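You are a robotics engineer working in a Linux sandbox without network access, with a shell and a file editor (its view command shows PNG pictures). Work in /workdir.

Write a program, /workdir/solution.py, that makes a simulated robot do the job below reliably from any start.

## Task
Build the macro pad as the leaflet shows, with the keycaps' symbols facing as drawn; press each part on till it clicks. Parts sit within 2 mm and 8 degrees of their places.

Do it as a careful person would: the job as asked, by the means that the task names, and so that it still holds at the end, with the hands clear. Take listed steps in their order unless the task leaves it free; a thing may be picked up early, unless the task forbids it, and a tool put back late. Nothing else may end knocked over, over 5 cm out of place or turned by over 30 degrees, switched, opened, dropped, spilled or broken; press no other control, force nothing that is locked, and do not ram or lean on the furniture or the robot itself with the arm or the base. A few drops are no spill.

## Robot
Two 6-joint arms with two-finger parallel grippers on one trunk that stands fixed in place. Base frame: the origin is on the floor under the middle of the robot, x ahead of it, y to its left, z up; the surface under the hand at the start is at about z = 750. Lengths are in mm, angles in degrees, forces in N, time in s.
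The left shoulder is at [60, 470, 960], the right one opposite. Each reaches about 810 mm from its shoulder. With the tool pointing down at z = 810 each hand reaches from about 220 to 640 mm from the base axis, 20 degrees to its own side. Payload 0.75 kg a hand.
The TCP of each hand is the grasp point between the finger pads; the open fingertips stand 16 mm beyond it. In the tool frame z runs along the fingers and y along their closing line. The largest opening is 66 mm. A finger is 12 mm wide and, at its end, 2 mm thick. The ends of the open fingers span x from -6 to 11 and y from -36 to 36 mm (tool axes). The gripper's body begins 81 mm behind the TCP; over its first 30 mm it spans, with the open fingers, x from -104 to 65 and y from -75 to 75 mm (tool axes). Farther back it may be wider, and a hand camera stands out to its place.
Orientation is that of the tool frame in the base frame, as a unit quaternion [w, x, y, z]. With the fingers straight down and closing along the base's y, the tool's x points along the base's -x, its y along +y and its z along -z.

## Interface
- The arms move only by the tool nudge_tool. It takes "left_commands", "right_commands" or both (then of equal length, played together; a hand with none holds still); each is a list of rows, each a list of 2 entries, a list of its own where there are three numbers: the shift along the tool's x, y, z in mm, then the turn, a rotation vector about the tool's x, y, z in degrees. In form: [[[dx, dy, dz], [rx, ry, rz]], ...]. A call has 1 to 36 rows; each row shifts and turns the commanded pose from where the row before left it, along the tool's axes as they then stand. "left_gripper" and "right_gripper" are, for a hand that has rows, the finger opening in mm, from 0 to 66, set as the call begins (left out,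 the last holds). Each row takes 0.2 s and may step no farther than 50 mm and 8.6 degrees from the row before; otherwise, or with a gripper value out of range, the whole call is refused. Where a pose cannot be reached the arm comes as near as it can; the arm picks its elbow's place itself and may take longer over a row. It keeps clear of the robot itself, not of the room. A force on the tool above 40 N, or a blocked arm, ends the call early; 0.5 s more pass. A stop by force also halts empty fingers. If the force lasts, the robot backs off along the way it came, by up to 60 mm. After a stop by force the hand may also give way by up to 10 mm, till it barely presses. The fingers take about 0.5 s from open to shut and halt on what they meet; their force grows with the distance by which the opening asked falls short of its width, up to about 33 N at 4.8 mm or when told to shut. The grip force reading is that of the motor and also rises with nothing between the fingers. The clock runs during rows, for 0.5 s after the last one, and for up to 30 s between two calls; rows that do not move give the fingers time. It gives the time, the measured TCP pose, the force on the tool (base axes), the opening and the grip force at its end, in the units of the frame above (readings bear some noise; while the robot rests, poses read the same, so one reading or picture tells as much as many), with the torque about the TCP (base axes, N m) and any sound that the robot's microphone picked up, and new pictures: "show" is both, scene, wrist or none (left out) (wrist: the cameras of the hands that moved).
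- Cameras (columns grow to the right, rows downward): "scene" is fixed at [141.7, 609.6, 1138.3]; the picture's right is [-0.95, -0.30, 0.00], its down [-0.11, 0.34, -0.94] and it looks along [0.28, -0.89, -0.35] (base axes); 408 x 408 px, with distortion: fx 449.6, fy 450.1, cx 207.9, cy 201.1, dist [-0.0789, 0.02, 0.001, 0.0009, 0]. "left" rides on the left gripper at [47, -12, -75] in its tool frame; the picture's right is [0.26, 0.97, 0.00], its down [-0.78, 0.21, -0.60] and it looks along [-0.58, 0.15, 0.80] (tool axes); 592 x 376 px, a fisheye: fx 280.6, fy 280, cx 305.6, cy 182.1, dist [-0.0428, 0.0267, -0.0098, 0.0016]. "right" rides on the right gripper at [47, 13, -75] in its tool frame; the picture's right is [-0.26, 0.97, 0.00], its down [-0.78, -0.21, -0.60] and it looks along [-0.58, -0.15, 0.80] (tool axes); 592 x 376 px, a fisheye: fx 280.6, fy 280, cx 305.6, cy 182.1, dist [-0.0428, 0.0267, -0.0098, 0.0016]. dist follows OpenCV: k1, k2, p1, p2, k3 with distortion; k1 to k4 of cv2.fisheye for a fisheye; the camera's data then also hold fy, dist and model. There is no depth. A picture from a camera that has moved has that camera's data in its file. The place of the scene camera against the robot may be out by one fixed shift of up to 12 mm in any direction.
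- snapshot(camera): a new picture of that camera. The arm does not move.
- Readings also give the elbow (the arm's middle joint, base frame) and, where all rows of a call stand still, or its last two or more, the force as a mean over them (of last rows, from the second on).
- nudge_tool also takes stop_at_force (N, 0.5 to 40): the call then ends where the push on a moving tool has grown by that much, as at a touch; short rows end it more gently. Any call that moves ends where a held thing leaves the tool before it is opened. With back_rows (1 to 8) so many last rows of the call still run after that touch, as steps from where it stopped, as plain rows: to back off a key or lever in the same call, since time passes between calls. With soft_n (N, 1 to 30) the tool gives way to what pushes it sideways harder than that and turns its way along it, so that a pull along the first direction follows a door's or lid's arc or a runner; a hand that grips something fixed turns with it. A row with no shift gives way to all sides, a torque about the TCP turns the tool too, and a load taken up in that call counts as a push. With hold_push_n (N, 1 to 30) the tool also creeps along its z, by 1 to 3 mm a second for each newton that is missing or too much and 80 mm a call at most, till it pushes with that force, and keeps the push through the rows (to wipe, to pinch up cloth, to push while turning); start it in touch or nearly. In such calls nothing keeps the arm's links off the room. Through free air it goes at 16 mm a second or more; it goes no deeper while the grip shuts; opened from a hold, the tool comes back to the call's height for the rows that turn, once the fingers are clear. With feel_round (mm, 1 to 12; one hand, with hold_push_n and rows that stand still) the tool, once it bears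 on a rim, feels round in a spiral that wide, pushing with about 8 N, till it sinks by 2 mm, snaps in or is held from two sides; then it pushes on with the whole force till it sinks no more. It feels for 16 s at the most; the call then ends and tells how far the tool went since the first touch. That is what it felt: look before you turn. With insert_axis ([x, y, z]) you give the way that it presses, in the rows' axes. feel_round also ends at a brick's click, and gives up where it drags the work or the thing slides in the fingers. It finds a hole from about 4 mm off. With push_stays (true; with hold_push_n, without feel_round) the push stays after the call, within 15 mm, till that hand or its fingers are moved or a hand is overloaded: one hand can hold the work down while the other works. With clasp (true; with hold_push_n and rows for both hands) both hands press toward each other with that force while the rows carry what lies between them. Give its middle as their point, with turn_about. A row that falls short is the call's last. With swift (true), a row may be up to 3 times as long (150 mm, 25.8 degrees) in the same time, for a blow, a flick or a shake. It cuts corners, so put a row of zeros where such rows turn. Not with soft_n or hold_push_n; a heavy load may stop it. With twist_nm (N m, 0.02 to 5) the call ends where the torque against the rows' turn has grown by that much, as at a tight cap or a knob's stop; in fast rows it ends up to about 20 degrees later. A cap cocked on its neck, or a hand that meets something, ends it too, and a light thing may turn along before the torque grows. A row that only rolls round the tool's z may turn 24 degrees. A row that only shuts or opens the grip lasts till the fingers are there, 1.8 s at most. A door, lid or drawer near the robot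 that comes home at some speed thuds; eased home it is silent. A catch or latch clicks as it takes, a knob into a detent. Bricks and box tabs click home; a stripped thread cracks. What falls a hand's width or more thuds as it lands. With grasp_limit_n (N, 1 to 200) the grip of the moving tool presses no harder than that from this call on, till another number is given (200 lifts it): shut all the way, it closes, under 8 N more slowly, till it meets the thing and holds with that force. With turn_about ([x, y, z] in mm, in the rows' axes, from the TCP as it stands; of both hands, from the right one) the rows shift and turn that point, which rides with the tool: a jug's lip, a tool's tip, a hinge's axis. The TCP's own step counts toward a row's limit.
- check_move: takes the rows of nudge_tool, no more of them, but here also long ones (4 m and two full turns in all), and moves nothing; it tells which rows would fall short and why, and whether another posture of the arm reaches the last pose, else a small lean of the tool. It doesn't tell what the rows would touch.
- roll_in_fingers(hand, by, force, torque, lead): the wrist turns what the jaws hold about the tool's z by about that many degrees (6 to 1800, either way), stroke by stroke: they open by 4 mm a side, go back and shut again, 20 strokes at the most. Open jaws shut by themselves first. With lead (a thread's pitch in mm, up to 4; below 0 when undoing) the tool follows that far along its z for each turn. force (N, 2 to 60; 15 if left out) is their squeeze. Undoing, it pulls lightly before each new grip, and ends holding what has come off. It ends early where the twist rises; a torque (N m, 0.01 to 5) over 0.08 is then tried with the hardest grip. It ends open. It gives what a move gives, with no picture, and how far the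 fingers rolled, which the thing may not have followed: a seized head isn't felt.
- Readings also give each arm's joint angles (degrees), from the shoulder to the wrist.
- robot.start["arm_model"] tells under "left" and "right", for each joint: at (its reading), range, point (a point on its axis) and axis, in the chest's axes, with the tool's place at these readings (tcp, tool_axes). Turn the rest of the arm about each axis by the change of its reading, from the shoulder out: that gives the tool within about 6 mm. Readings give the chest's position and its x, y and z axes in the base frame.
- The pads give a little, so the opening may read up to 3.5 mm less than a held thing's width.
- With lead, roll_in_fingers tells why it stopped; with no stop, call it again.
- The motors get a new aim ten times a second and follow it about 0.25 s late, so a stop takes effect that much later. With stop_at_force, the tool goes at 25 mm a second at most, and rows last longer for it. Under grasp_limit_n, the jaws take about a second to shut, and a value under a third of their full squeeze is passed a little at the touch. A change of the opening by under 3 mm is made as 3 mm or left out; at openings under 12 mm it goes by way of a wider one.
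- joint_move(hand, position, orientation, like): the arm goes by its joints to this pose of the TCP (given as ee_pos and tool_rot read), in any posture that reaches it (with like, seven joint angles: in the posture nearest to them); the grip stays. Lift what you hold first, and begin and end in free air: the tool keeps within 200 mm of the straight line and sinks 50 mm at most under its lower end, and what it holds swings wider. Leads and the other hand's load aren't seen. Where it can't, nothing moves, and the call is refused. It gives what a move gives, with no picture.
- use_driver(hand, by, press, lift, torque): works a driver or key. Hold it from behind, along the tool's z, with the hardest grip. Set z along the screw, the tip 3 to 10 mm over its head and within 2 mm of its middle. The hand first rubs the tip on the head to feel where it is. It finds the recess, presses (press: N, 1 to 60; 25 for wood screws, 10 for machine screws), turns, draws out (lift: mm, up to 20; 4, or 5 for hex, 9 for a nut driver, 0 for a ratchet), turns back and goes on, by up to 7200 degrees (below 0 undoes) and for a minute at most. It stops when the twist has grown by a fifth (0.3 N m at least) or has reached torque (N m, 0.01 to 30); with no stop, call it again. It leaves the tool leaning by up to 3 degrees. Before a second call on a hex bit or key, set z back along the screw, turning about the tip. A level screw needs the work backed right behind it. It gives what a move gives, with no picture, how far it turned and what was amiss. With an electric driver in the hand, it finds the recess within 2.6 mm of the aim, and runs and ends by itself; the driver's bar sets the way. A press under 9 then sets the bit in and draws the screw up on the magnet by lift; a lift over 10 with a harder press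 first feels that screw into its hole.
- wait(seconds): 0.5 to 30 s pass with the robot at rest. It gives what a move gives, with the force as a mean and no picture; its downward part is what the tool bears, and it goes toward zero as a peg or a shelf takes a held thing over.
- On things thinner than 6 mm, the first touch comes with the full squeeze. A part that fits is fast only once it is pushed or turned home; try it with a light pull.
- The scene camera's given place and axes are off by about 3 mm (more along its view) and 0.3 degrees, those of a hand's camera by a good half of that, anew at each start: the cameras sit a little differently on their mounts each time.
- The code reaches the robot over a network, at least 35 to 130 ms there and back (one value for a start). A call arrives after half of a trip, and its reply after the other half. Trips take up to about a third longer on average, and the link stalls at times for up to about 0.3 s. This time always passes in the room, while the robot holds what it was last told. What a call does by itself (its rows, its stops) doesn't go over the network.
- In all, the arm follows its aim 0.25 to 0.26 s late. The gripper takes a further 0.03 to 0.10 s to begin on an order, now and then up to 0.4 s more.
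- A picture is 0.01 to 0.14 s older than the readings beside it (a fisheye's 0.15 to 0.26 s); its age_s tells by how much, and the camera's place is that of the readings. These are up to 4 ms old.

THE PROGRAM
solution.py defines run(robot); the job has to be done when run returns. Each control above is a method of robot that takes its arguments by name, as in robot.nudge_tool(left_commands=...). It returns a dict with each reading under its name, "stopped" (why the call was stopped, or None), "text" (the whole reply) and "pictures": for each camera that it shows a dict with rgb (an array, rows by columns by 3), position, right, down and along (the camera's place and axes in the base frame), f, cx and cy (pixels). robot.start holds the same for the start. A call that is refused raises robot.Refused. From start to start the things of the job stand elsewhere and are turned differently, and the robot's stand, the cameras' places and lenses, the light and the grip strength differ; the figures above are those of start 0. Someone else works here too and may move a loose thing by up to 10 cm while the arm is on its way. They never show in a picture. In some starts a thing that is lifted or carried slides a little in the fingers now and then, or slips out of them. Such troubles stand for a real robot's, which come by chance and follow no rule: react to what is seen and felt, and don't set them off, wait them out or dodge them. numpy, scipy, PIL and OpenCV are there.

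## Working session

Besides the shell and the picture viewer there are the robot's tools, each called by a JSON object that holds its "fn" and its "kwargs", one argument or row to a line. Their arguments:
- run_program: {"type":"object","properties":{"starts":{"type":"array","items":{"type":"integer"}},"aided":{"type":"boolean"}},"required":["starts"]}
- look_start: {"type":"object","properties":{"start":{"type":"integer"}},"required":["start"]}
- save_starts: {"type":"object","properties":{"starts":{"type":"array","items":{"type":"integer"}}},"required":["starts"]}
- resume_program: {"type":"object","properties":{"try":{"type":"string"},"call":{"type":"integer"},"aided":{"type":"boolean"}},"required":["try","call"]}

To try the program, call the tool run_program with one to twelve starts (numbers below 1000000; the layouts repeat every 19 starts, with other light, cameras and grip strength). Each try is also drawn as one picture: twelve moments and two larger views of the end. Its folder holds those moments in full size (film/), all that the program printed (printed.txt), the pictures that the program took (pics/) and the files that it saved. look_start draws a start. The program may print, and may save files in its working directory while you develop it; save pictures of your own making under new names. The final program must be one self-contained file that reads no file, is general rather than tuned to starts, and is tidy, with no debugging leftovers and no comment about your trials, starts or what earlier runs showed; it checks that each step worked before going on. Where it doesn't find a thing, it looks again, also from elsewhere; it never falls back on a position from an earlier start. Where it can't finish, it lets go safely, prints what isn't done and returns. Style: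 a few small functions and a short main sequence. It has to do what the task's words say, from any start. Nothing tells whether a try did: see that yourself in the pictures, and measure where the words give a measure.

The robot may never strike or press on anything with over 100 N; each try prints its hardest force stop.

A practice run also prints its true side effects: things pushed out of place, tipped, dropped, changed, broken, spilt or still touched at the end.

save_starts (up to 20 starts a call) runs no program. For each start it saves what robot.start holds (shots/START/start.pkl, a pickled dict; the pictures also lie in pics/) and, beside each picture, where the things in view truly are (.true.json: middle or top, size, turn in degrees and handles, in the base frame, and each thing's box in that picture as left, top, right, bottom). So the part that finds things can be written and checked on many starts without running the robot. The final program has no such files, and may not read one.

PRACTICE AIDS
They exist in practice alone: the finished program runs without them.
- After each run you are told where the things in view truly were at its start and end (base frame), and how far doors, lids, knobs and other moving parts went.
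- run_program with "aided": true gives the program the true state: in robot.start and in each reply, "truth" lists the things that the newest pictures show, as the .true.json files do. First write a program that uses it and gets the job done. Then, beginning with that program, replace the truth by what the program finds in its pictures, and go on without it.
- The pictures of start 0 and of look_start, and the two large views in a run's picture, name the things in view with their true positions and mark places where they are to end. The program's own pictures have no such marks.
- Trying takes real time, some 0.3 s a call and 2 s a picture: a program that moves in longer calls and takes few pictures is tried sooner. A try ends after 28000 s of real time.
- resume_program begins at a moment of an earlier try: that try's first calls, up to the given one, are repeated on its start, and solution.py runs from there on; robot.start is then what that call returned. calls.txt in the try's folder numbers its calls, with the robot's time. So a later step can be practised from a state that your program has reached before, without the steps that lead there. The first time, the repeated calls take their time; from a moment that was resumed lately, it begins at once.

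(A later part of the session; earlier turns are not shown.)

```bash
cd /workdir; ls; wc -l main.py dev.py; sed -n 1,420p main.py
```

```text
P1.pkl
W0.pkl
W1.pkl
__pycache__
an1.py
an2.py
ba0.py
ba1.py
core.py
crop.py
ctx.sh
data.py
dev.py
drop.py
drops.pkl
ds.pkl
dv.py
e1.py
e2.py
e3.py
e50.py
e51.py
ed.py
ed1.py
ed2.py
edge.py
exp023.py
fba.pkl
fba.py
g1.py
g2.py
lg.py
lib.py
main.py
main_v1.py
main_v2.py
main_v3.py
main_v4.py
main_v5.py
main_v6.py
main_v7.py
mont.py
montage.py
o1.py
o34.pkl
o35.pkl
only.py
picks.pkl
pics
plot.py
probe.py
reach.py
reach2.py
reg.py
runs
shots
sol_028.py
solution.py
start0
stray.py
t1.py
t10.py
t11.py
t12.py
t13.py
t14.py
t15.py
t16.py
t17.py
t18.py
t19.py
t2.py
t20.py
t21.py
t22.py
t23.py
t24.py
t25.py
t26.py
t27.py
t28.py
t29.py
t3.py
t30.py
t31.py
t32.py
t33.py
t34.py
t35.py
t36.py
t37.py
t38.py
t39.py
t4.py
t40.py
t41.py
t42.py
t43.py
t5.py
t50.py
t51.py
t52.py
t53.py
t54.py
t55.py
t56.py
t57.py
t58.py
t59.py
t6.py
t60.py
t61.py
t62.py
t63.py
t64.py
t65.py
t66.py
t67.py
t68.py
t69.py
t7.py
t70.py
t71.py
t72.py
t73.py
t8.py
t9.py
v
var.py
var2.py
vis.py
 1501 main.py
  110 dev.py
 1611 total
"""Builds the macro pad: switches, keycaps, display and knobs, in the leaflet's order.

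Everything is found with the hand cameras, first by colour and then by fitting its edges.
The same edge fit tells how far a hand truly is from its reading. Poses are 4 x 4 matrices in
the base frame; lengths are in mm and angles in degrees.
"""
import itertools
from dataclasses import dataclass

import cv2
import numpy as np
from numpy.linalg import inv, norm
from scipy.spatial import ConvexHull
from scipy.spatial.transform import Rotation


class Trouble(Exception):
    """A step did not work."""


# ---------------------------------------------------------------------------------- geometry

UP = np.array([0., 0, 1])
DOWN = np.diag([-1., 1, -1])


def rot(vector):
    return cv2.Rodrigues(np.radians(np.asarray(vector, float)))[0]


def pose(place=(0, 0, 0), axes=np.eye(3)):
    M = np.eye(4)
    M[:3, :3], M[:3, 3] = axes, place
    return M


def twist(six):
    return pose(six[:3], rot(six[3:]))


def apply(M, points):
    return np.asarray(points, float) @ M[:3, :3].T + M[:3, 3]


def shifted(M, by):
    return pose(M[:3, 3] + by, M[:3, :3])


def gap(A, B=np.eye(4)):
    """The shift and the turn that take pose B to pose A."""
    turn = Rotation.from_matrix(A[:3, :3] @ B[:3, :3].T).as_rotvec(degrees=True)
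    return np.r_[A[:3, 3] - B[:3, 3], turn]


def distance(A, B):
    return norm(gap(A, B) * [1, 1, 1, 2, 2, 2])


def nudged(M, six):
    return pose(M[:3, 3] + six[:3], rot(six[3:]) @ M[:3, :3])


def yaw_of(M):
    return np.degrees(np.arctan2(M[1, 0], M[0, 0]))


def tilt_of(M):
    return np.degrees(np.arccos(np.clip(M[2, 2], -1, 1)))


def upright(place, yaw):
    return pose(place, rot(yaw * UP))


def wrapped(angle, period=360):
    return (angle + period / 2) % period - period / 2


def box(length, width, z, corner=0., at=(0, 0)):
    """The outline of a level rectangle, with rounded corners if asked."""
    points = []
    for k, signs in enumerate([(1, 1), (-1, 1), (-1, -1), (1, -1)]):
        centre = at + np.multiply(signs, [length / 2 - corner, width / 2 - corner])
        for t in np.radians(90 * k + np.linspace(0, 90, 4 if corner else 1)):
            points.append([*(centre + corner * np.array([np.cos(t), np.sin(t)])), z])
    return np.array(points)


def circle(diameter, z, count=24):
    t = np.arange(count) * 2 * np.pi / count
    return np.c_[diameter / 2 * np.cos(t), diameter / 2 * np.sin(t), np.full(count, z)]


def prism(outline, height):
    return np.vstack([outline, outline + height * UP])


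def sides(*outlines):
    return [pair for o in outlines for pair in zip(o, np.roll(o, -1, 0))]


# ------------------------------------------------------------------------------------ models

class Shape:
    """A convex body with some sharp lines on it."""

    def __init__(self, solid, lines=(), silhouette=True):
        self.solid, self.silhouette = np.vstack(solid), silhouette
        self.lines = np.reshape(lines, (-1, 2, 3))
        hull = ConvexHull(self.solid)
        self.planes, self.area = np.unique(hull.equations.round(4), axis=0), hull.area
        self.middle, self.size = (self.solid.max(0) + self.solid.min(0)) / 2, np.ptp(self.solid, axis=0)
        self.radius = norm(self.solid - self.middle, axis=1).max()

    def edges(self, eye):
        """The segments that show as edges from the eye."""
        if not self.silhouette:
            return self.lines
        rays, ahead = self.solid - eye, self.middle - eye
        across = np.cross(ahead, [1, .1, .01])
        flat = np.c_[rays @ across, rays @ np.cross(ahead, across) / norm(ahead)]
        flat *= 1000 / (rays @ ahead)[:, None]
        rim = cv2.convexHull(flat.astype(np.float32), returnPoints=False).ravel()
        return np.vstack([self.lines[~self.hides(eye, self.lines.mean(1), -.3)], sides(self.solid[rim])])

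    def hides(self, eye, points, margin):
        outside = self.planes[:, :3] @ eye + self.planes[:, 3] - margin
        slope = (points - eye) @ self.planes[:, :3].T
        crossing = -outside / np.where(np.abs(slope) < 1e-9, 1e-9, slope)
        enter = np.where(slope < 0, crossing, 0).max(1).clip(0)
        return enter < np.where(slope >= 0, crossing, 1).min(1).clip(None, 1)


@dataclass(eq=False)
class Kind:
    """How a thing looks and, for a part, how it is held and fitted. Its origin is at its foot."""
    name: str
    shape: Shape
    colour: tuple = ()      # hue, saturation and brightness, against the grey mat
    patches: tuple = ()     # where it has that colour
    contrast: float = .1    # how much they stand out at the least
    yaws: tuple = (0,)      # the turns to try in a search
    symmetry: float = 90    # the turn after which it is the same again; 0 if it is round
    rest: float = 0         # height of the foot over the mat while it lies ready
    grip: float = 0         # height of the fingertips over the foot
    width: float = 0        # the opening that holds it
    top: float = 0          # its height
    seat: float = 0         # height of the foot over the pad's top when it is home
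    hover: float = 0        # height over that from which it is pressed on
    entry: float = 0        # height over that below which it is in its hole or on its pin
    push: float = 22        # the push, in N, under which it does not yet slide in the fingers
    pieces: tuple = ()      # its bodies and flat marks from the foot up, each with its colour
    tilts: tuple = ()       # how it may come to lie after a fall, turned about its y; the least first

    @property
    def corners(self):
        return np.vstack([points for points, _ in self.pieces])


@dataclass(eq=False)
class Thing:
    kind: Kind
    at: np.ndarray
    margin: float = .7

    @property
    def place(self):
        return self.at[:3, 3]

    @property
    def middle(self):
        return apply(self.at, self.kind.shape.middle)

    def aside(self, places):
        """How far these places lie outside its outline."""
        shape = self.kind.shape
        return (np.abs(apply(inv(self.at), places) - shape.middle) - shape.size / 2)[..., :2].max(-1)

    def clearance(self, points):
        points = apply(inv(self.at), points)
        return np.min([np.maximum(p.min(0) - points, points - p.max(0)).max(1) for p, _ in self.kind.pieces], axis=0)


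def moved(things, move):
    return [Thing(t.kind, move @ t.at) for t in things]


def carry(things, move):
    for thing in things:
        thing.at = move @ thing.at


WHITE, BLACK, CREAM, RED = (30, .02, 2.1), (30, .05, .45), (38, .2, 1.6), (5, .68, 1.2)
GOLD, SILVER = (39, .68, 1.5), (28, .03, 1.9)


def keycap(name, colour, ink, symmetry, *symbol):
    solid = [box(17.8, 17.8, 0, 2.2), box(17.2, 17.2, 4.8, 2.2), box(14.5, 14.5, 11.7, 2.2)]
    marks = [np.c_[np.array(s)[:, :2], np.full(len(s), 11.7)] for s in symbol]
    underside = [box(15, 15, 0), circle(7, 0, 12)]
    pieces = [(np.vstack(solid), (*colour[:2], .8 * colour[2]))] + [(mark, ink) for mark in marks]
    return Kind(name + ' keycap', Shape(solid, sides(*marks, *underside)), colour, [box(16, 16, 9)],
                yaws=(0, 30, -30), symmetry=symmetry, grip=3.2, width=16.8, top=11.7, seat=6, hover=7, entry=3.5,
                pieces=pieces, tilts=(0, 103, 180))


def arrows(way):
    return [[(3.7, way * y), (-3.7, way * y), (0, way * (y - 4.17))] for y in (4.17, 0)]


def knob(name, colour, metal, diameter):
    foot, top, hole = circle(diameter, 0, 32), circle(diameter, 15.7, 32), circle(6.5, 0, 16)
    return Kind(name + ' knob', Shape([foot, top], sides(top, hole)), colour, [top],
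                symmetry=0, grip=4, width=diameter - .4, top=15.7, seat=2.2, hover=14, entry=7.5, push=11,
                pieces=[(hole, BLACK), (np.vstack([foot, top]), metal)], tilts=(0, 90, 180))


PAD_HEIGHT = 17.8
HOLES = [(x, 23.5 + 19.05 * (k - 1.5)) for x in (6, -37) for k in range(4)]
SLOT = (42, 23.5)
SHAFTS = [(22, -47), (-29, -47)]
RAIL_Y, RAIL_WIDTH = 244, 12
RAILS = [box(230, RAIL_WIDTH, 13.5, at=(0, y)) for y in (RAIL_Y, -RAIL_Y)]
PLUS = [p for x, y in [(1, 1), (-1, 1), (-1, -1), (1, -1)]
        for p in [(3.5 * x, .84 * y), (.84 * x, .84 * y), (.84 * x, 3.5 * y)][::x * y]]

BOARD = Kind('board', Shape([box(230, 500, -2), box(230, 500, -8)],
                            sides(*RAILS) + sides(box(230, 470, -2))[1::2], False),
             (33, .45, 1.8), RAILS, .04, range(-30, 31, 5),
             pieces=[(prism(box(230, 500, 0), -8), None)] + [(prism(rail, -13.5), None) for rail in RAILS])
PAD = Kind('pad', Shape([box(114, 150, -1.5, 5.7), box(114, 150, -15, 5.7)],
                        sides(box(114, 150, 0, 5.7), box(3.8, 13.1, 0, at=SLOT),
                              *[box(14.45, 14.45, 0, at=h) for h in HOLES]), False),
           (223, .38, .75), [box(114, 150, 0)], .1, range(-40, 41, 10), rest=PAD_HEIGHT,
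           pieces=[(prism(box(114, 150, 0), -PAD_HEIGHT), None)] + [(prism(box(8, 8, 0, at=s), 14), None) for s in SHAFTS])
HOUSING = np.vstack([box(12.6, 12.6, 3.3), box(15.4, 15.4, 7.9), box(15.4, 15.4, 9.3), box(11.75, 11.75, 14.6)])
SWITCH = Kind('switch', Shape([HOUSING], sides(box(6.4, 6.4, 14.6))),
              (5, .68, 1.5), [box(6.4, 6.4, 15)], yaws=(0, 30, -30),
              rest=1, grip=10.4, width=13.2, top=18, seat=-7.9, hover=7.5, entry=4,
              pieces=[(prism(circle(3.6, 0), 3.3), CREAM), (HOUSING, CREAM),
                      (box(6.4, 6.4, 14.6), RED), (prism(circle(4, 14.6), 3.4), RED)],
              tilts=(32, 0, 60, 73, 105, 118, 138, 180))
KEYCAPS = [  # in the order of HOLES: the back row, then the front row, each from the right
    keycap('green', (114, .54, 1.2), WHITE, 360, [(3.3, 2.64), (-3.3, 2.64), (0, -4.23)]),
    keycap('yellow', (45, .74, 2.2), (43, .58, .6), 180, *[box(6.1, 1.84, 0, at=(0, y)) for y in (1.75, -1.75)]),
    keycap('orange', (23, .77, 2.1), WHITE, 90, box(6.06, 6.06, 0)),
    keycap('red', (2, .75, 1.6), WHITE, 90, circle(6.64, 0, 16)),
    keycap('white', (29, .1, 2.2), BLACK, 90, PLUS),
    keycap('purple', (276, .51, 1.4), WHITE, 180, box(2.15, 7.54, 0)),
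    keycap('blue', (227, .58, 1.6), WHITE, 360, *arrows(1)),
    keycap('teal', (173, .58, 1.4), WHITE, 360, *arrows(-1))]
CASE = prism(box(15.8, 46, 6.3), 10)
DISPLAY = Kind('display', Shape([CASE], sides(box(11.6, 39.8, 16.3), box(16, 46, 16.3))),
               (218, .08, .45), [box(14.8, 45, 16.3)], yaws=range(-90, 90, 15),
               symmetry=180, grip=10, width=16.1, top=16.3, seat=-6.3, hover=9, entry=3,
               pieces=[(prism(box(2.5, 11, 0), 6.3), GOLD), (CASE, BLACK)], tilts=(0, 40, 90, 180))
KNOBS = [knob('small', (39, .68, 1.9), GOLD, 19.2), knob('large', (28, .04, 2.3), SILVER, 29.2)]
STEPS = ([(SWITCH, hole) for hole in HOLES[3::-1] + HOLES[:3:-1]] + list(zip(KEYCAPS, HOLES))
         + [(DISPLAY, SLOT)] + list(zip(KNOBS, SHAFTS)))

# A shut finger in the tool frame: its blade, its knuckle, and the edges that the camera sees.
TIP = np.array([-1.35, 0, 16.3])
BLADE = np.array([TIP, [8, 0, 16.4], [-1.35, 3, 16.3], [8, 3, 16.6],
                  [-27, 7, -56], [-27, 30, -56], [19, 5, -38], [19.3, 25.5, -38]])
KNUCKLE = np.array([[x, y, z] for y in (4.5, 40) for x, z in
                    [(-27, -80), (-27, -56), (19, -36), (28, -42), (33, -54), (30, -80)]])
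FINGER_LINES = np.array([[[-24.93, 6.41, -49.7], [-1.35, -.1, 16.3]], [[-1.35, -.1, 16.3], [8, 0, 16.4]],
                         [[8.07, 3, 16.6], [18.1, 23.08, -32.3]]])
FINGERS = [(way, Kind('finger', Shape([body * [1, way, 1]]))) for way in (1, -1) for body in (BLADE, KNUCKLE)]
PALM = np.array([[x, y, -81] for x in np.linspace(-104, 65, 13) for y in (-75, -55, -38, -20, 0, 20, 38, 55, 75)
                 if abs(x) < 40 or abs(y) < 25])
WRIST = np.array([0, 0, -200])


def hand_points(opening):
    """Points on the outside of the fingers and the gripper's body."""
    blade = [BLADE[:4] + share * (BLADE[[4, 6, 5, 7]] - BLADE[:4]) for share in (0, .06, .12, .2, .3, .45, .7, 1)]
    finger = np.vstack(blade + [KNUCKLE]) + [0, opening / 2, 0]
    return np.vstack([finger, finger * [1, -1, 1], PALM, WRIST + [0, 0, -40]])


# ------------------------------------------------------------------------------------ vision

NEAR, WIDE = (8, 5, 3, 2), (24, 16, 10, 7, 5, 3, 2)     # how far edges are sought, round by round, px
LEVEL = (3, 3, .01, .01, .01, 6)                        # the freedom of a thing that lies level
GOOD, FAIR, POOR = .8, .55, .3                          # shares of a model's edges that are found


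def guesses(*offsets):
    """No offset, then each of these either way."""
    return [np.zeros(6)] + [way * np.array(o, float) for o in offsets for way in (1, -1)]


class View:
    """One picture of a hand camera, with the camera's pose and what the hand hides of it."""

    def __init__(self, picture, at, blockers=()):
        self.rgb, self.at, self.blockers = picture['rgb'].astype(np.float32) + 1, at, list(blockers)
        self.focal = np.array([picture['f'], picture['fy']])
        self.centre = np.array([picture['cx'], picture['cy']])
        self.bend = [*picture['dist'][::-1], 1]
        light, tint = np.sqrt(self.rgb + 3).mean(2, keepdims=True), np.log(self.rgb + 30)
        self.tones = cv2.GaussianBlur(16 * light + 250 * (tint - tint.mean(2, keepdims=True)), (0, 0), .7)

    def project(self, points):
        p = apply(inv(self.at), points)
        radius = np.hypot(p[..., :1], p[..., 1:2]) + 1e-9
        angle = np.arctan2(radius, p[..., 2:])
        return self.centre + self.focal * p[..., :2] * angle * np.polyval(self.bend, angle ** 2) / radius

    def shows(self, points, covers):
        """Which points are in the picture and behind none of the covers."""
        uv, eye = self.project(points), self.at[:3, 3]
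        shown = (uv > 4).all(1) & (uv < np.array(self.rgb.shape[1::-1]) - 5).all(1)
        shown &= norm(uv - self.centre, axis=1) < 270
        rays = (points - eye) / norm(points - eye, axis=1, keepdims=True)
        for cover in covers if shown.any() else ():
            shape = cover.kind.shape
            middle = apply(cover.at, shape.middle) - eye
            near = shown & (middle @ middle - (rays @ middle) ** 2 < (shape.radius + 2) ** 2)
            if near.any():
                into = inv(cover.at)
                shown[near] = ~shape.hides(apply(into, eye), apply(into, points[near]), cover.margin)
        return shown

    def samples(self, things, covers):
        """Points along the visible edges of the things, and the edges' directions there."""
        found = [np.zeros((0, 6))]
        for thing in things:
            edges = apply(thing.at, thing.kind.shape.edges(apply(inv(thing.at), self.at[:3, 3])))
            pixels = norm(np.diff(self.project(edges), axis=1)[:, 0], axis=1)
            counts = np.maximum(pixels // 2.5, pixels > 1.2).clip(0, 150).astype(int)
            which = np.repeat(np.arange(len(edges)), counts)
            share = (np.arange(len(which)) - (counts.cumsum() - counts)[which] + .5) / counts[which]
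            along = edges[which, 1] - edges[which, 0]
            points = edges[which, 0] + along * share[:, None]
            shown = self.shows(points, [t for t in things + covers if t is not thing])
            found.append(np.c_[points, along / norm(along, axis=1, keepdims=True)][shown])
        return np.hsplit(np.vstack(found), 2)

    def seek(self, uv, normals, reach):
        """How far along each normal the nearest clear edge lies, and how clear it is."""
        steps = np.arange(-reach - 1.5, reach + 1.6, .5)
        line = uv[:, None] + steps[:, None] * normals[:, None]
        aside = normals[:, None, ::-1] * [1, -1]
        profile = sum(cv2.remap(self.tones, (line + k * aside).astype(np.float32), None, cv2.INTER_LINEAR)
                      for k in (-1, 0, 1)) / 3
        slope, steps = norm(profile[:, 2:] - profile[:, :-2], axis=2), steps[2:-2]
        peak = (slope[:, 1:-1] >= slope[:, :-2]) & (slope[:, 1:-1] > slope[:, 2:])
        score = peak * slope[:, 1:-1].clip(0, 25) ** .7 * np.exp(-.5 * (steps / (.6 * reach)) ** 2)
        rows, best = np.arange(len(uv)), score.argmax(1)
        a, b, c = (slope[rows, best + k] for k in range(3))
        offset = steps[best] + np.clip(.25 * (a - c) / np.minimum(a - 2 * b + c, -1e-6), -.5, .5)
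        return offset, (peak[rows, best] & (b > 3)) * np.minimum(b / 12, 1)

    def align(self, things, covers, frame, freedom, reaches=NEAR, start=np.zeros(6), least=20):
        """Moves the things as one onto their edges in the picture. Freedom is how far they may well be
        off, along and about the frame's axes. Gives the share of edges that match, and the move."""
        def move(x):
            return frame @ twist(x) @ inv(frame)

        def miss(x):
            return ((self.project(apply(move(x), points)) - uv) * normals).sum(1) - offset

        x, prior = start, np.diag(1 / np.square(freedom))
        for reach in reaches:
            points, along = self.samples(moved(things, move(x)), covers)
            if len(points) < least:
                return 0, np.eye(4)
            uv = self.project(points)
            normals = (self.project(points + .1 * along) - uv)[:, ::-1] * [1, -1]
            normals /= norm(normals, axis=1, keepdims=True) + 1e-9
            offset, clarity = self.seek(uv, normals, reach)
            points = apply(inv(move(x)), points)
            rest = miss(x)
            J = np.transpose([(miss(x + .01 * e) - rest) / .01 for e in np.eye(6)])
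            for _ in range(4):
                weight = clarity ** 2 / (1 + (4 * rest / reach) ** 2) / (.5 + reach / 5) ** 2
                step = -np.linalg.solve(J.T @ (J * weight[:, None]) + prior, J.T @ (weight * rest) + prior @ x)
                x, rest = x + step, rest + J @ step
        allowed = np.maximum(.7, 100 / norm(points - self.at[:3, 3], axis=1))
        return np.mean((np.abs(rest) < allowed) & (clarity > 0)), move(x)

    def fit(self, things, covers, frame, freedom, starts):
        """Aligns from one start after the other, and then from afar, till the match is good."""
        best = 0, np.eye(4)
        for reaches, start in [(NEAR, s) for s in starts] + [(WIDE, starts[0])]:
            result = self.align(things, covers, frame, freedom, reaches, start)
            best = result if result[0] > best[0] + .08 else best
            if best[0] > GOOD:
                break
        return best

    def grey(self, board=None, covers=(), near=None):
        """The colour of the mat, near a place if given; while that is not found, of the picture's middle tones."""
        if board:
            points = apply(board.at, np.mgrid[-100:101:8, -230:231:8, 0:1].reshape(3, -1).T)
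            points = points[self.shows(points, self.blockers + list(covers))]
            if near is not None:
                points = points[np.argsort(norm(points - near, axis=1))[:60]]
            if len(points) > 30:
                return np.median(self.rgb[tuple(self.project(points).round().astype(int).T[::-1])], axis=0)
        pixels = self.rgb[::4, ::4].reshape(-1, 3)
        low, high = np.percentile(pixels.sum(1), [55, 85])
        return np.median(pixels[(pixels.sum(1) >= low) & (pixels.sum(1) <= high)], axis=0)

    def colour_map(self, kind, centre, board, cell, half):
        """A level grid of places for the kind's foot, and how much its colour shows over each."""
        places = centre + cell * np.mgrid[-half:half, -half:half, 0:1].transpose(1, 2, 3, 0)[:, :, 0]
        uv = self.project(places + kind.patches[0][0, 2] * UP)
        flat = cv2.remap(self.rgb / self.grey(board), uv.astype(np.float32), None, cv2.INTER_LINEAR)
        return places, np.exp(-.5 * unlike(cv2.cvtColor(flat + 1e-3, cv2.COLOR_RGB2HSV), kind.colour, .45))

    def candidates(self, kind, floor, board=None, cell=1.5):
        """Things of this kind wherever a patch of its colour and size stands out, the likeliest first."""
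        z = floor + kind.rest
        centre = np.r_[self.at[:2, 3] + self.at[:2, 2] * (self.at[2, 3] - z) / 2, z]
        places, alike = self.colour_map(kind, centre, board, cell, 200)
        found = []
        for yaw in kind.yaws:
```

```bash
cd /workdir; sed -n 420,800p main.py
```

```text
        for yaw in kind.yaws:
            score = stands_out(alike, kind, yaw, cell)
            peaks = (score == cv2.dilate(score, np.ones((9, 9)))) & (score > kind.contrast)
            found += [(s, upright(p, yaw)) for s, p in zip(score[peaks], places[peaks])]
        return [Thing(kind, at) for _, at in sorted(found, key=lambda f: -f[0])]

    def colour_offset(self, part, board, cell=.5):
        """The shift, in the part's axes, to where its colour shows best close by."""
        places, alike = self.colour_map(part.kind, part.place, board, cell, 50)
        score = stands_out(alike, part.kind, yaw_of(part.at), cell)
        score[norm(places - part.place, axis=2) > 12] = -1
        return np.r_[apply(inv(part.at), places.reshape(-1, 3)[score.argmax()]), 0, 0, 0]

    def best_of(self, group, places, covers, freedom, needed):
        """The pose of a large thing that matches best, if enough of it is in the picture."""
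        best = needed, None
        for at in places:
            trial = moved(group, at @ inv(group[0].at))
            match, move = self.align(trial, self.blockers + covers, at, freedom, WIDE, least=130)
            best = (match, move @ at) if match > best[0] else best
        return best[1]


def unlike(hsv, colour, shading):
    """How far each pixel is from a colour whose brightness varies with the shading."""
    h, s, v = colour
    return ((wrapped(hsv[..., 0] - h) * s / 6) ** 2 + ((hsv[..., 1] - s) / .16) ** 2
            + (np.log(hsv[..., 2] / v) / shading) ** 2)


def stands_out(alike, kind, yaw, cell):
    """For each place, the mean over the kind's patches less the mean over a band around them."""
    outlines = [(p @ rot(yaw * UP).T)[:, 1::-1] / cell for p in kind.patches]
    half = int(np.abs(outlines).max()) + 6
    inside = np.zeros((2 * half + 1,) * 2, np.uint8)
    cv2.fillPoly(inside, [(o + half).round().astype(np.int32) for o in outlines], 1)
    band = cv2.dilate(inside, np.ones((9, 9))) - cv2.dilate(inside, np.ones((3, 3)))
    return cv2.filter2D(alike, -1, inside / inside.sum() - band / band.sum(), borderType=cv2.BORDER_CONSTANT)


class Search:
    """Looks in one picture for a part that may lie anyhow, by where its colours show."""
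    BORDER = 200

    def __init__(self, view, kind, near, board, pad, others):
        self.view, self.kind, self.covers = view, kind, view.blockers + [pad] + others
        self.colours = list(dict.fromkeys(colour for _, colour in sorted(kind.pieces, key=lambda p: -np.ptp(p[0]))))
        hsv = cv2.cvtColor(cv2.GaussianBlur(view.rgb, (0, 0), .5) / view.grey(board, [pad], near), cv2.COLOR_RGB2HSV)
        light = np.log(hsv[..., 2])
        ground = np.minimum((hsv[..., 1] / .07) ** 2 + (light / np.where(light > 0, .2, .45)) ** 2,
                            unlike(hsv, PAD.colour, .35)).clip(0, 4)
        body, mark = (ground - unlike(hsv, colour, .6).clip(0, 7) for colour in self.colours)
        body[(view.rgb.max(2) > 248) & (kind in KNOBS)] = 4     # glare
        self.gains = np.dstack([body, 1.5 * mark - .5 * body, -body.clip(0)]).astype(np.float32) / 4
        for thing in others + view.blockers:
            outline = view.project(apply(thing.at, thing.kind.shape.solid)).round().astype(np.int32)
            cv2.fillConvexPoly(self.gains, cv2.convexHull(outline), (0, 0, 0))
        self.gains = np.pad(self.gains, [[self.BORDER]] * 2 + [[0]])

    def sketch(self, at, corner, size):
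        """Where a part at this pose would show its body, its marks, and a band round both."""
        labels = np.zeros((size, size), np.uint8)
        facing = apply(inv(at), self.view.at[:3, 3])[2] > self.kind.top / 2
        for points, colour in self.kind.pieces[::1 if facing else -1]:
            outline = (16 * (self.view.project(apply(at, points)) - corner)).astype(np.int32)
            outline = cv2.convexHull(outline) if np.ptp(points[:, 2]) else outline
            cv2.fillPoly(labels, [outline], 1 + self.colours.index(colour), shift=4)
        band = cv2.dilate(labels.clip(0, 1), np.ones((7, 7))) - cv2.dilate(labels.clip(0, 1), np.ones((3, 3)))
        return np.dstack([labels == 1, labels == 2, band]).astype(np.float32)

    def slide(self, at, reach):
        """The best score of a part that is shifted over the board from this pose, and its pose there."""
        middle = apply(at, self.kind.shape.middle)
        uv, scale = self.view.project(middle), self.view.focal[0] / norm(middle - self.view.at[:3, 3])
        half, play = int(scale * (self.kind.shape.radius + 2)) + 4, int(scale * reach)
        x, y = (uv.round() - half - play + self.BORDER).astype(int)
        size = 2 * (half + play) + 1
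        window = self.gains[max(y, 0):y + size, max(x, 0):x + size]
        if window.shape[:2] != (size, size):
            return 0, at
        scores = cv2.matchTemplate(window, self.sketch(at, uv.round() - half, 2 * half + 1), cv2.TM_CCORR)
        _, score, _, best = cv2.minMaxLoc(scores)
        pixels = self.view.project(middle + np.eye(3)[:2]) - uv
        shift = np.linalg.solve(pixels.T, np.subtract(best, play))
        return score / (scale ** 2 * self.kind.shape.area / 4), shifted(at, np.r_[shift, 0])

    def poses(self, place, floors):
        """The poses in which the part may rest near this place, with their scores, the best first."""
        return sorted((self.slide(resting(self.kind, rot(yaw * UP) @ rot([0, tilt, 0]), place, floor), 15)
                       for floor, tilt, yaw in itertools.product(floors, self.kind.tilts, range(0, 360, 20))),
                      key=lambda t: -t[0])

    def locate(self, place, floors):
        """The part near this place, in the pose that suits its colours and edges best, and that score."""
        found = []
        for _, at in self.poses(place, floors)[:24]:
            part = Thing(self.kind, at)
            match, move = self.view.align([part], self.covers, pose(part.middle), (3, 3, .7, 6, 6, 8))
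            found.append(((2 * self.slide(move @ at, 0)[0] + match) / 3, Thing(self.kind, move @ at)))
        return max(found, key=lambda f: f[0])

    def spots(self, board, pad, cell=2):
        """Places on and beside the board where a patch of the part's colour and size stands out, the best first."""
        grid = np.mgrid[-145:126:cell, -290:291:cell, 8:9].transpose(1, 2, 3, 0)[:, :, 0]
        places = apply(board.at, grid)
        places[pad.aside(places) < 0] += PAD_HEIGHT * UP
        uv = (self.view.project(places) + self.BORDER).astype(np.float32)
        alike = cv2.remap(self.gains[..., 0].clip(0), uv, None, cv2.INTER_LINEAR)
        alike *= self.view.shows(places.reshape(-1, 3), self.view.blockers).reshape(alike.shape)
        size = np.median(self.kind.shape.size) / cell
        score = cv2.GaussianBlur(alike, (0, 0), size / 4) - cv2.GaussianBlur(alike, (0, 0), size)
        score[(np.abs(grid[..., 0]) > 115) | (np.abs(grid[..., 1]) > RAIL_Y - 12)] /= 3
        peaks = (score == cv2.dilate(score, np.ones((9, 9)))) & (score > .02)
        return places[peaks][np.argsort(-score[peaks])]


def resting(kind, axes, place, floor):
    """The pose of a part with these axes that has its middle over the place and touches the floor."""
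    return pose(np.r_[(place - axes @ kind.shape.middle)[:2], floor - (kind.corners @ axes[2]).min()], axes)


# ------------------------------------------------------------------------------------- hands

TABLE = 750                 # about
EASY, FARTHEST = 575, 588   # level distance from shoulder to wrist
ARM, SHOULDER_HEIGHT = 606, 960
GENTLE, FIRM = 15, 200      # limits of the grip, N
PRESS = 33                  # the hardest push, N
SAG, DRIFT = 1.5, 1.2       # how far the wrist gives, and the tool strays outward, as it pushes
CLEAR = 90                  # height of the TCP over the mat at which a hand may travel
PUT_TILTS = (36, 30, 20, 10, 0, -10, -20, -30, -40)     # of the tool that sets a part down


class Hand:
    """One arm. It knows the pose it was told (aim) and how far it truly is from its reading (error)."""

    def __init__(self, robot, side):
        self.robot, self.side, self.reply = robot, side, robot.start
        self.way = 1 if side == 'left' else -1
        self.shoulder = np.array([60, 470 * self.way])
        self.aim, self.error = self.read(), np.zeros(6)
        self.tracks = []                    # pairs of a true pose and its reading
        self.mount, self.mount_match = None, 0
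        self.load, self.hold = None, None   # the part that it holds, and its pose in the tool frame
        self.lean, self.clicked = None, False

    def reading(self, name):
        return self.reply[f'{self.side}_{name}']

    def read(self):
        return pose(self.reading('ee_pos'), Rotation.from_quat(np.roll(self.reading('tool_rot'), -1)).as_matrix())

    def true(self):
        return nudged(self.read(), self.error)

    def as_read(self, tool):
        return pose(tool[:3, 3] - self.error[:3], rot(self.error[3:]).T @ tool[:3, :3])

    def slant(self, tilt=30, swing=0):
        """Tool axes with the jaws across the key rows, the wrist out to its side and the camera upright."""
        return rot(self.way * swing * UP) @ rot([-self.way * tilt, 0, 0]) @ rot(self.way * 90 * UP) @ DOWN

    def outward(self):
        way = self.read()[:2, 3] - self.shoulder
        return np.r_[way / norm(way), 0]

    def leans(self, kind):
        """The tool's axes, against the pad, with which it may fit a part of this kind."""
        return [self.slant()] if kind.symmetry else [self.slant(32, swing) for swing in (0, 20)]

    def stretch(self, tool, shifts=0):
        return norm(apply(tool, WRIST)[:2] + shifts - self.shoulder, axis=-1)

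    def drawn_in(self, tool, limit):
        """This pose, moved toward the shoulder if the arm would stretch beyond the limit."""
        inward = np.r_[self.shoulder - apply(tool, WRIST)[:2], 0]
        return shifted(tool, inward * max(1 - limit / norm(inward), 0))

    def roll(self, tool):
        """The angle of the arm's last joint in this pose, counted about the upward direction."""
        reach = apply(tool, WRIST) - [*self.shoulder, SHOULDER_HEIGHT]
        slope = np.tan(np.arccos(min(norm(reach) / ARM, 1)))
        hinge = np.cross(reach - slope * norm(reach) * UP, tool[:3, 2])
        return -np.degrees(np.arctan2(hinge @ tool[:3, 0], hinge @ tool[:3, 1]))

    def effort(self, tool):
        """A cost that grows steeply toward the ends of the arm's reach."""
        stretch = self.stretch(tool)
        return stretch / 10 + 5 * max(stretch - EASY + 5, 0) + 5 * max(abs(self.roll(tool)) - 155, 0)

    def reaches(self, tools, floor):
        """Whether the arm can travel to each of these poses in turn and go down to it."""
        aim, way = self.aim, [nudged(self.aim, self.error)]
        for tool in tools:
            way += self.route(way[-1], tool, floor) + [tool]
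        rows = self.rows([self.drawn_in(self.as_read(tool), ARM - 9) for tool in way])
        self.aim = aim
        return 'short' not in self.robot.check_move(**{self.side + '_commands': rows})['text']

    def rows(self, aims):
        """The rows that lead through these aims, rounded as the robot rounds them."""
        rows = []
        for aim in aims:
            step = gap(inv(self.aim) @ aim)
            step = np.r_[step[:3].round(1), step[3:].round(2) * (norm(step[3:]) > .05)]
            rows.append([step[:3].tolist(), step[3:].tolist()])
            self.aim = self.aim @ twist(step)
        return rows

    def path(self, goals, stride):
        aims = [self.aim]
        for goal in goals:
            start, way = aims[-1], gap(goal, aims[-1])
            way[3:] *= norm(way[3:]) > .8   # a small turn shakes the wrist more than it helps
            count = int(np.ceil(max(norm(way[:3]) / stride, norm(way[3:]) / 7, 1)))
            aims += [nudged(start, way * (k + 1) / count) for k in range(count)]
        return aims[1:]

    def go(self, *tools, stride=30, opening=None):
        aims = [self.drawn_in(aim, ARM - 9) for aim in self.path(map(self.as_read, tools), stride)]
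        self.follow(aims + aims[-1:], opening)

    def follow(self, aims, opening=None):
        for k in range(0, len(aims), 36):
            play({self: aims[k:k + 36]}, opening)

    def shift(self, by, stride=4):
        self.follow(self.path([shifted(self.aim, by)], stride))

    def grip(self, opening, force=FIRM):
        aim = self.aim
        if play({self: [aim] * 3}, opening, grasp_limit_n=force)['stopped']:   # as when the part jumps in the jaws
            self.follow(self.path([aim] * 3, 10))

    def beside(self, by):
        """The aim that lies this far from where the arm has got to."""
        return pose(self.read()[:3, 3] + by, self.aim[:3, :3])

    def relax(self):
        """Ends a push, after which the aim is not known, by aiming at where the arm is."""
        self.aim = self.read()
        self.take(self.robot.joint_move(hand=self.side, position=self.reading('ee_pos'),
                                        orientation=self.reading('tool_rot'), like=self.reading('joint angles')))

    def take(self, reply):
        self.reply = reply
        self.clicked |= 'snap' in reply['text']
        if reply['stopped']:
            self.aim = self.read()

    def rise(self, to):
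        """Takes up the slack of the joints and goes straight up till the TCP is truly about that high."""
        short = to - self.true()[2, 3]
        if short > 6:
            taut = self.beside(2.5 * self.outward() + 4.5 * UP)
            self.follow(self.path([taut, shifted(taut, 6 * UP), shifted(taut, short * UP)], 8))
        for _ in range(3):
            short = to - self.true()[2, 3]
            if short > 6:
                self.shift(short * UP, 8)

    def route(self, start, end, floor):
        """A way over everything on the board to a pose above the end. A large turn is made with
        the tool upright, and the way round that the last joint allows."""
        start, end = (shifted(M, max(floor + CLEAR - M[2, 3], 0) * UP) for M in (start, end))
        rolls = np.linspace(self.roll(start), self.roll(end), 4)
        if norm(gap(end, start)[3:]) < 50 and np.ptp(rolls) < 120:
            return [start, end]
        x, y, z = (start + end)[:3, 3] / 2
        middle = self.drawn_in(pose([max(x, 340), y, z], DOWN), EASY)
        return [start] + [middle @ upright(0, self.roll(middle) - roll) for roll in rolls] + [end]

    def travel(self, tool, floor, opening=None):
        self.rise(floor + CLEAR - 10)
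        if self.tracks:
            end = self.route(tool, tool, floor)[-1]
            self.error = gap(*min(self.tracks, key=lambda track: distance(track[0], end)))
        self.go(*self.route(nudged(self.aim, self.error), tool, floor), opening=opening)

    def park(self, floor):
        tool = pose([330, 340 * self.way, floor + 190], self.slant())
        if norm(gap(self.true(), tool)[:3]) > 50:
            self.travel(tool, floor)

    def within(self, miss, tolerance):
        """Whether a miss is small enough across the jaws, along them and in height."""
        across = self.aim[:3, 1]
        return (np.abs(miss @ np.transpose([across, np.cross(across, UP), UP])) < tolerance).all()

    def settle(self, point, goal, tolerance):
        """Brings a point of the tool to the goal in small steps, against the joints' friction.
        Where it bears on something just before, it takes that for the goal's height."""
        before = None
        for _ in range(22):
            over = max(apply(self.true(), point)[2] - goal[2], 0)
            lag = (self.read() - self.aim)[:3, 3]
            bears = lag[2] > 11 + over / 3 or lag[2] > 4 and norm(lag[:2]) > 10
            if bears and over > 8 or norm(lag[:2]) > 18:
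                raise Trouble('something is in the way of the hand')
            if bears:
                self.error[2] -= over + 1
                self.shift(2 * self.outward() + 3 * UP)
            miss = goal - apply(self.true(), point)
            if self.within(miss, tolerance):
                break
            if miss[2] < -2.5 or norm(miss[:2]) > 4:
                step, before = (miss + min(norm(miss[:2]), over) * UP) * [.7, .7, .6], None
            else:
                change = 0 if before is None else miss - before
                step, before = np.clip(.5 * miss + .7 * change, -.6, .6), miss
            self.shift(step)

    def feel_in(self):
        """Goes down with what it holds, feels round with it till it sinks in, and pushes it on."""
        self.grip(0)
        if self.reading('opening') < 7:
            raise Trouble(f'the {self.load.kind.name} has slipped out')
        down = (-(UP + .12 * self.outward()) @ self.aim[:3, :3]).tolist()
        if not play({self: [self.aim] * 3}, hold_push_n=self.load.kind.push, feel_round=3, insert_axis=down)['stopped']:
            self.relax()

    def press(self):
        """Pushes down harder and harder till something clicks. The soft arm would push outward too,
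        so it aims inward and gives way to the force from the side."""
        for _ in range(14):
            force = np.array(self.reading('contact_force'))
            if self.clicked or force[2] > PRESS:
                break
            step = force * [.2, .2, 0] - 6 * (UP + .4 * self.outward())
            limit = float(min(PRESS + 4 - force[2], 40))
            if play({self: self.path([shifted(self.aim, step)], 4)}, stop_at_force=limit)['stopped']:
                break
        self.relax()

    def photograph(self):
        picture = play({self: [self.aim]}, show='wrist')['pictures'][self.side]
        if self.mount_match < .9 and not self.load and self.reading('opening') > 20:
            self.calibrate(picture)
        tool, half = self.true(), self.reading('opening') / 2
        blockers = [Thing(finger, tool @ pose([0, way * half, 0]), .5) for way, finger in FINGERS]
        if self.load:
            blockers.append(Thing(self.load.kind, tool @ self.hold, 1.5))
        return View(picture, tool @ self.mount, blockers)

    def calibrate(self, picture):
        """Finds where the camera sits on the hand from where it sees the fingers."""
        axes = Rotation.from_matrix(np.transpose([picture[k] for k in ('right', 'down', 'along')]))
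        given = inv(self.read()) @ pose(picture['position'], axes.as_matrix())
        lines = FINGER_LINES + [0, self.reading('opening') / 2, 0]
        lines = np.vstack([lines, lines * [1, -1, 1]])
        jaws = Thing(Kind('jaws', Shape(lines, lines, False)), np.eye(4))
        match, move = View(picture, given).align([jaws], [], pose(given[:3, 3]), [1.5] * 3 + [.12] * 3, WIDE)
        if match >= self.mount_match:
            self.mount, self.mount_match = inv(move) @ given, match

    def correct(self, view, move):
        """Takes into account that the hand and its view are truly off by this move."""
        true = move @ self.true()
        self.error = gap(true, self.read())
        self.tracks = [t for t in self.tracks if distance(t[0], true) > 25] + [(true, self.read())]
        carry([view] + view.blockers, move)

    def check_hold(self, view):
        """Measures how the part lies between the fingers, and gives how well that matches. Of the
        large parts a tilt hardly shows from above, so they count as level while that fits."""
        kind, tool = self.load.kind, self.true()
        part = Thing(kind, tool @ self.hold)
        pinch = upright(apply(tool, TIP), yaw_of(tool[:, 1:]))
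        slid, tilted = [[0, 2.5, 0, 0, 0, 0], [0, 0, 4, 0, 0, 0]], 10 * np.eye(6)[3:5]
        for tilts, offsets in [((1, 1.5), slid), ((6, 4), [*tilted, *slid])][kind is SWITCH:]:
            match, move = view.fit([part], view.blockers[:len(FINGERS)], pinch, (.4, 1.5, .4, *tilts, 2), guesses(*offsets))
            if match > FAIR:
                self.hold = inv(tool) @ move @ part.at
                break
        return match


def play(plans, opening=None, **options):
    """One call that takes each of these hands through its aims."""
    touching = options.keys() & {'hold_push_n', 'stop_at_force', 'grasp_limit_n'}
    for hand, aims in plans.items():
```

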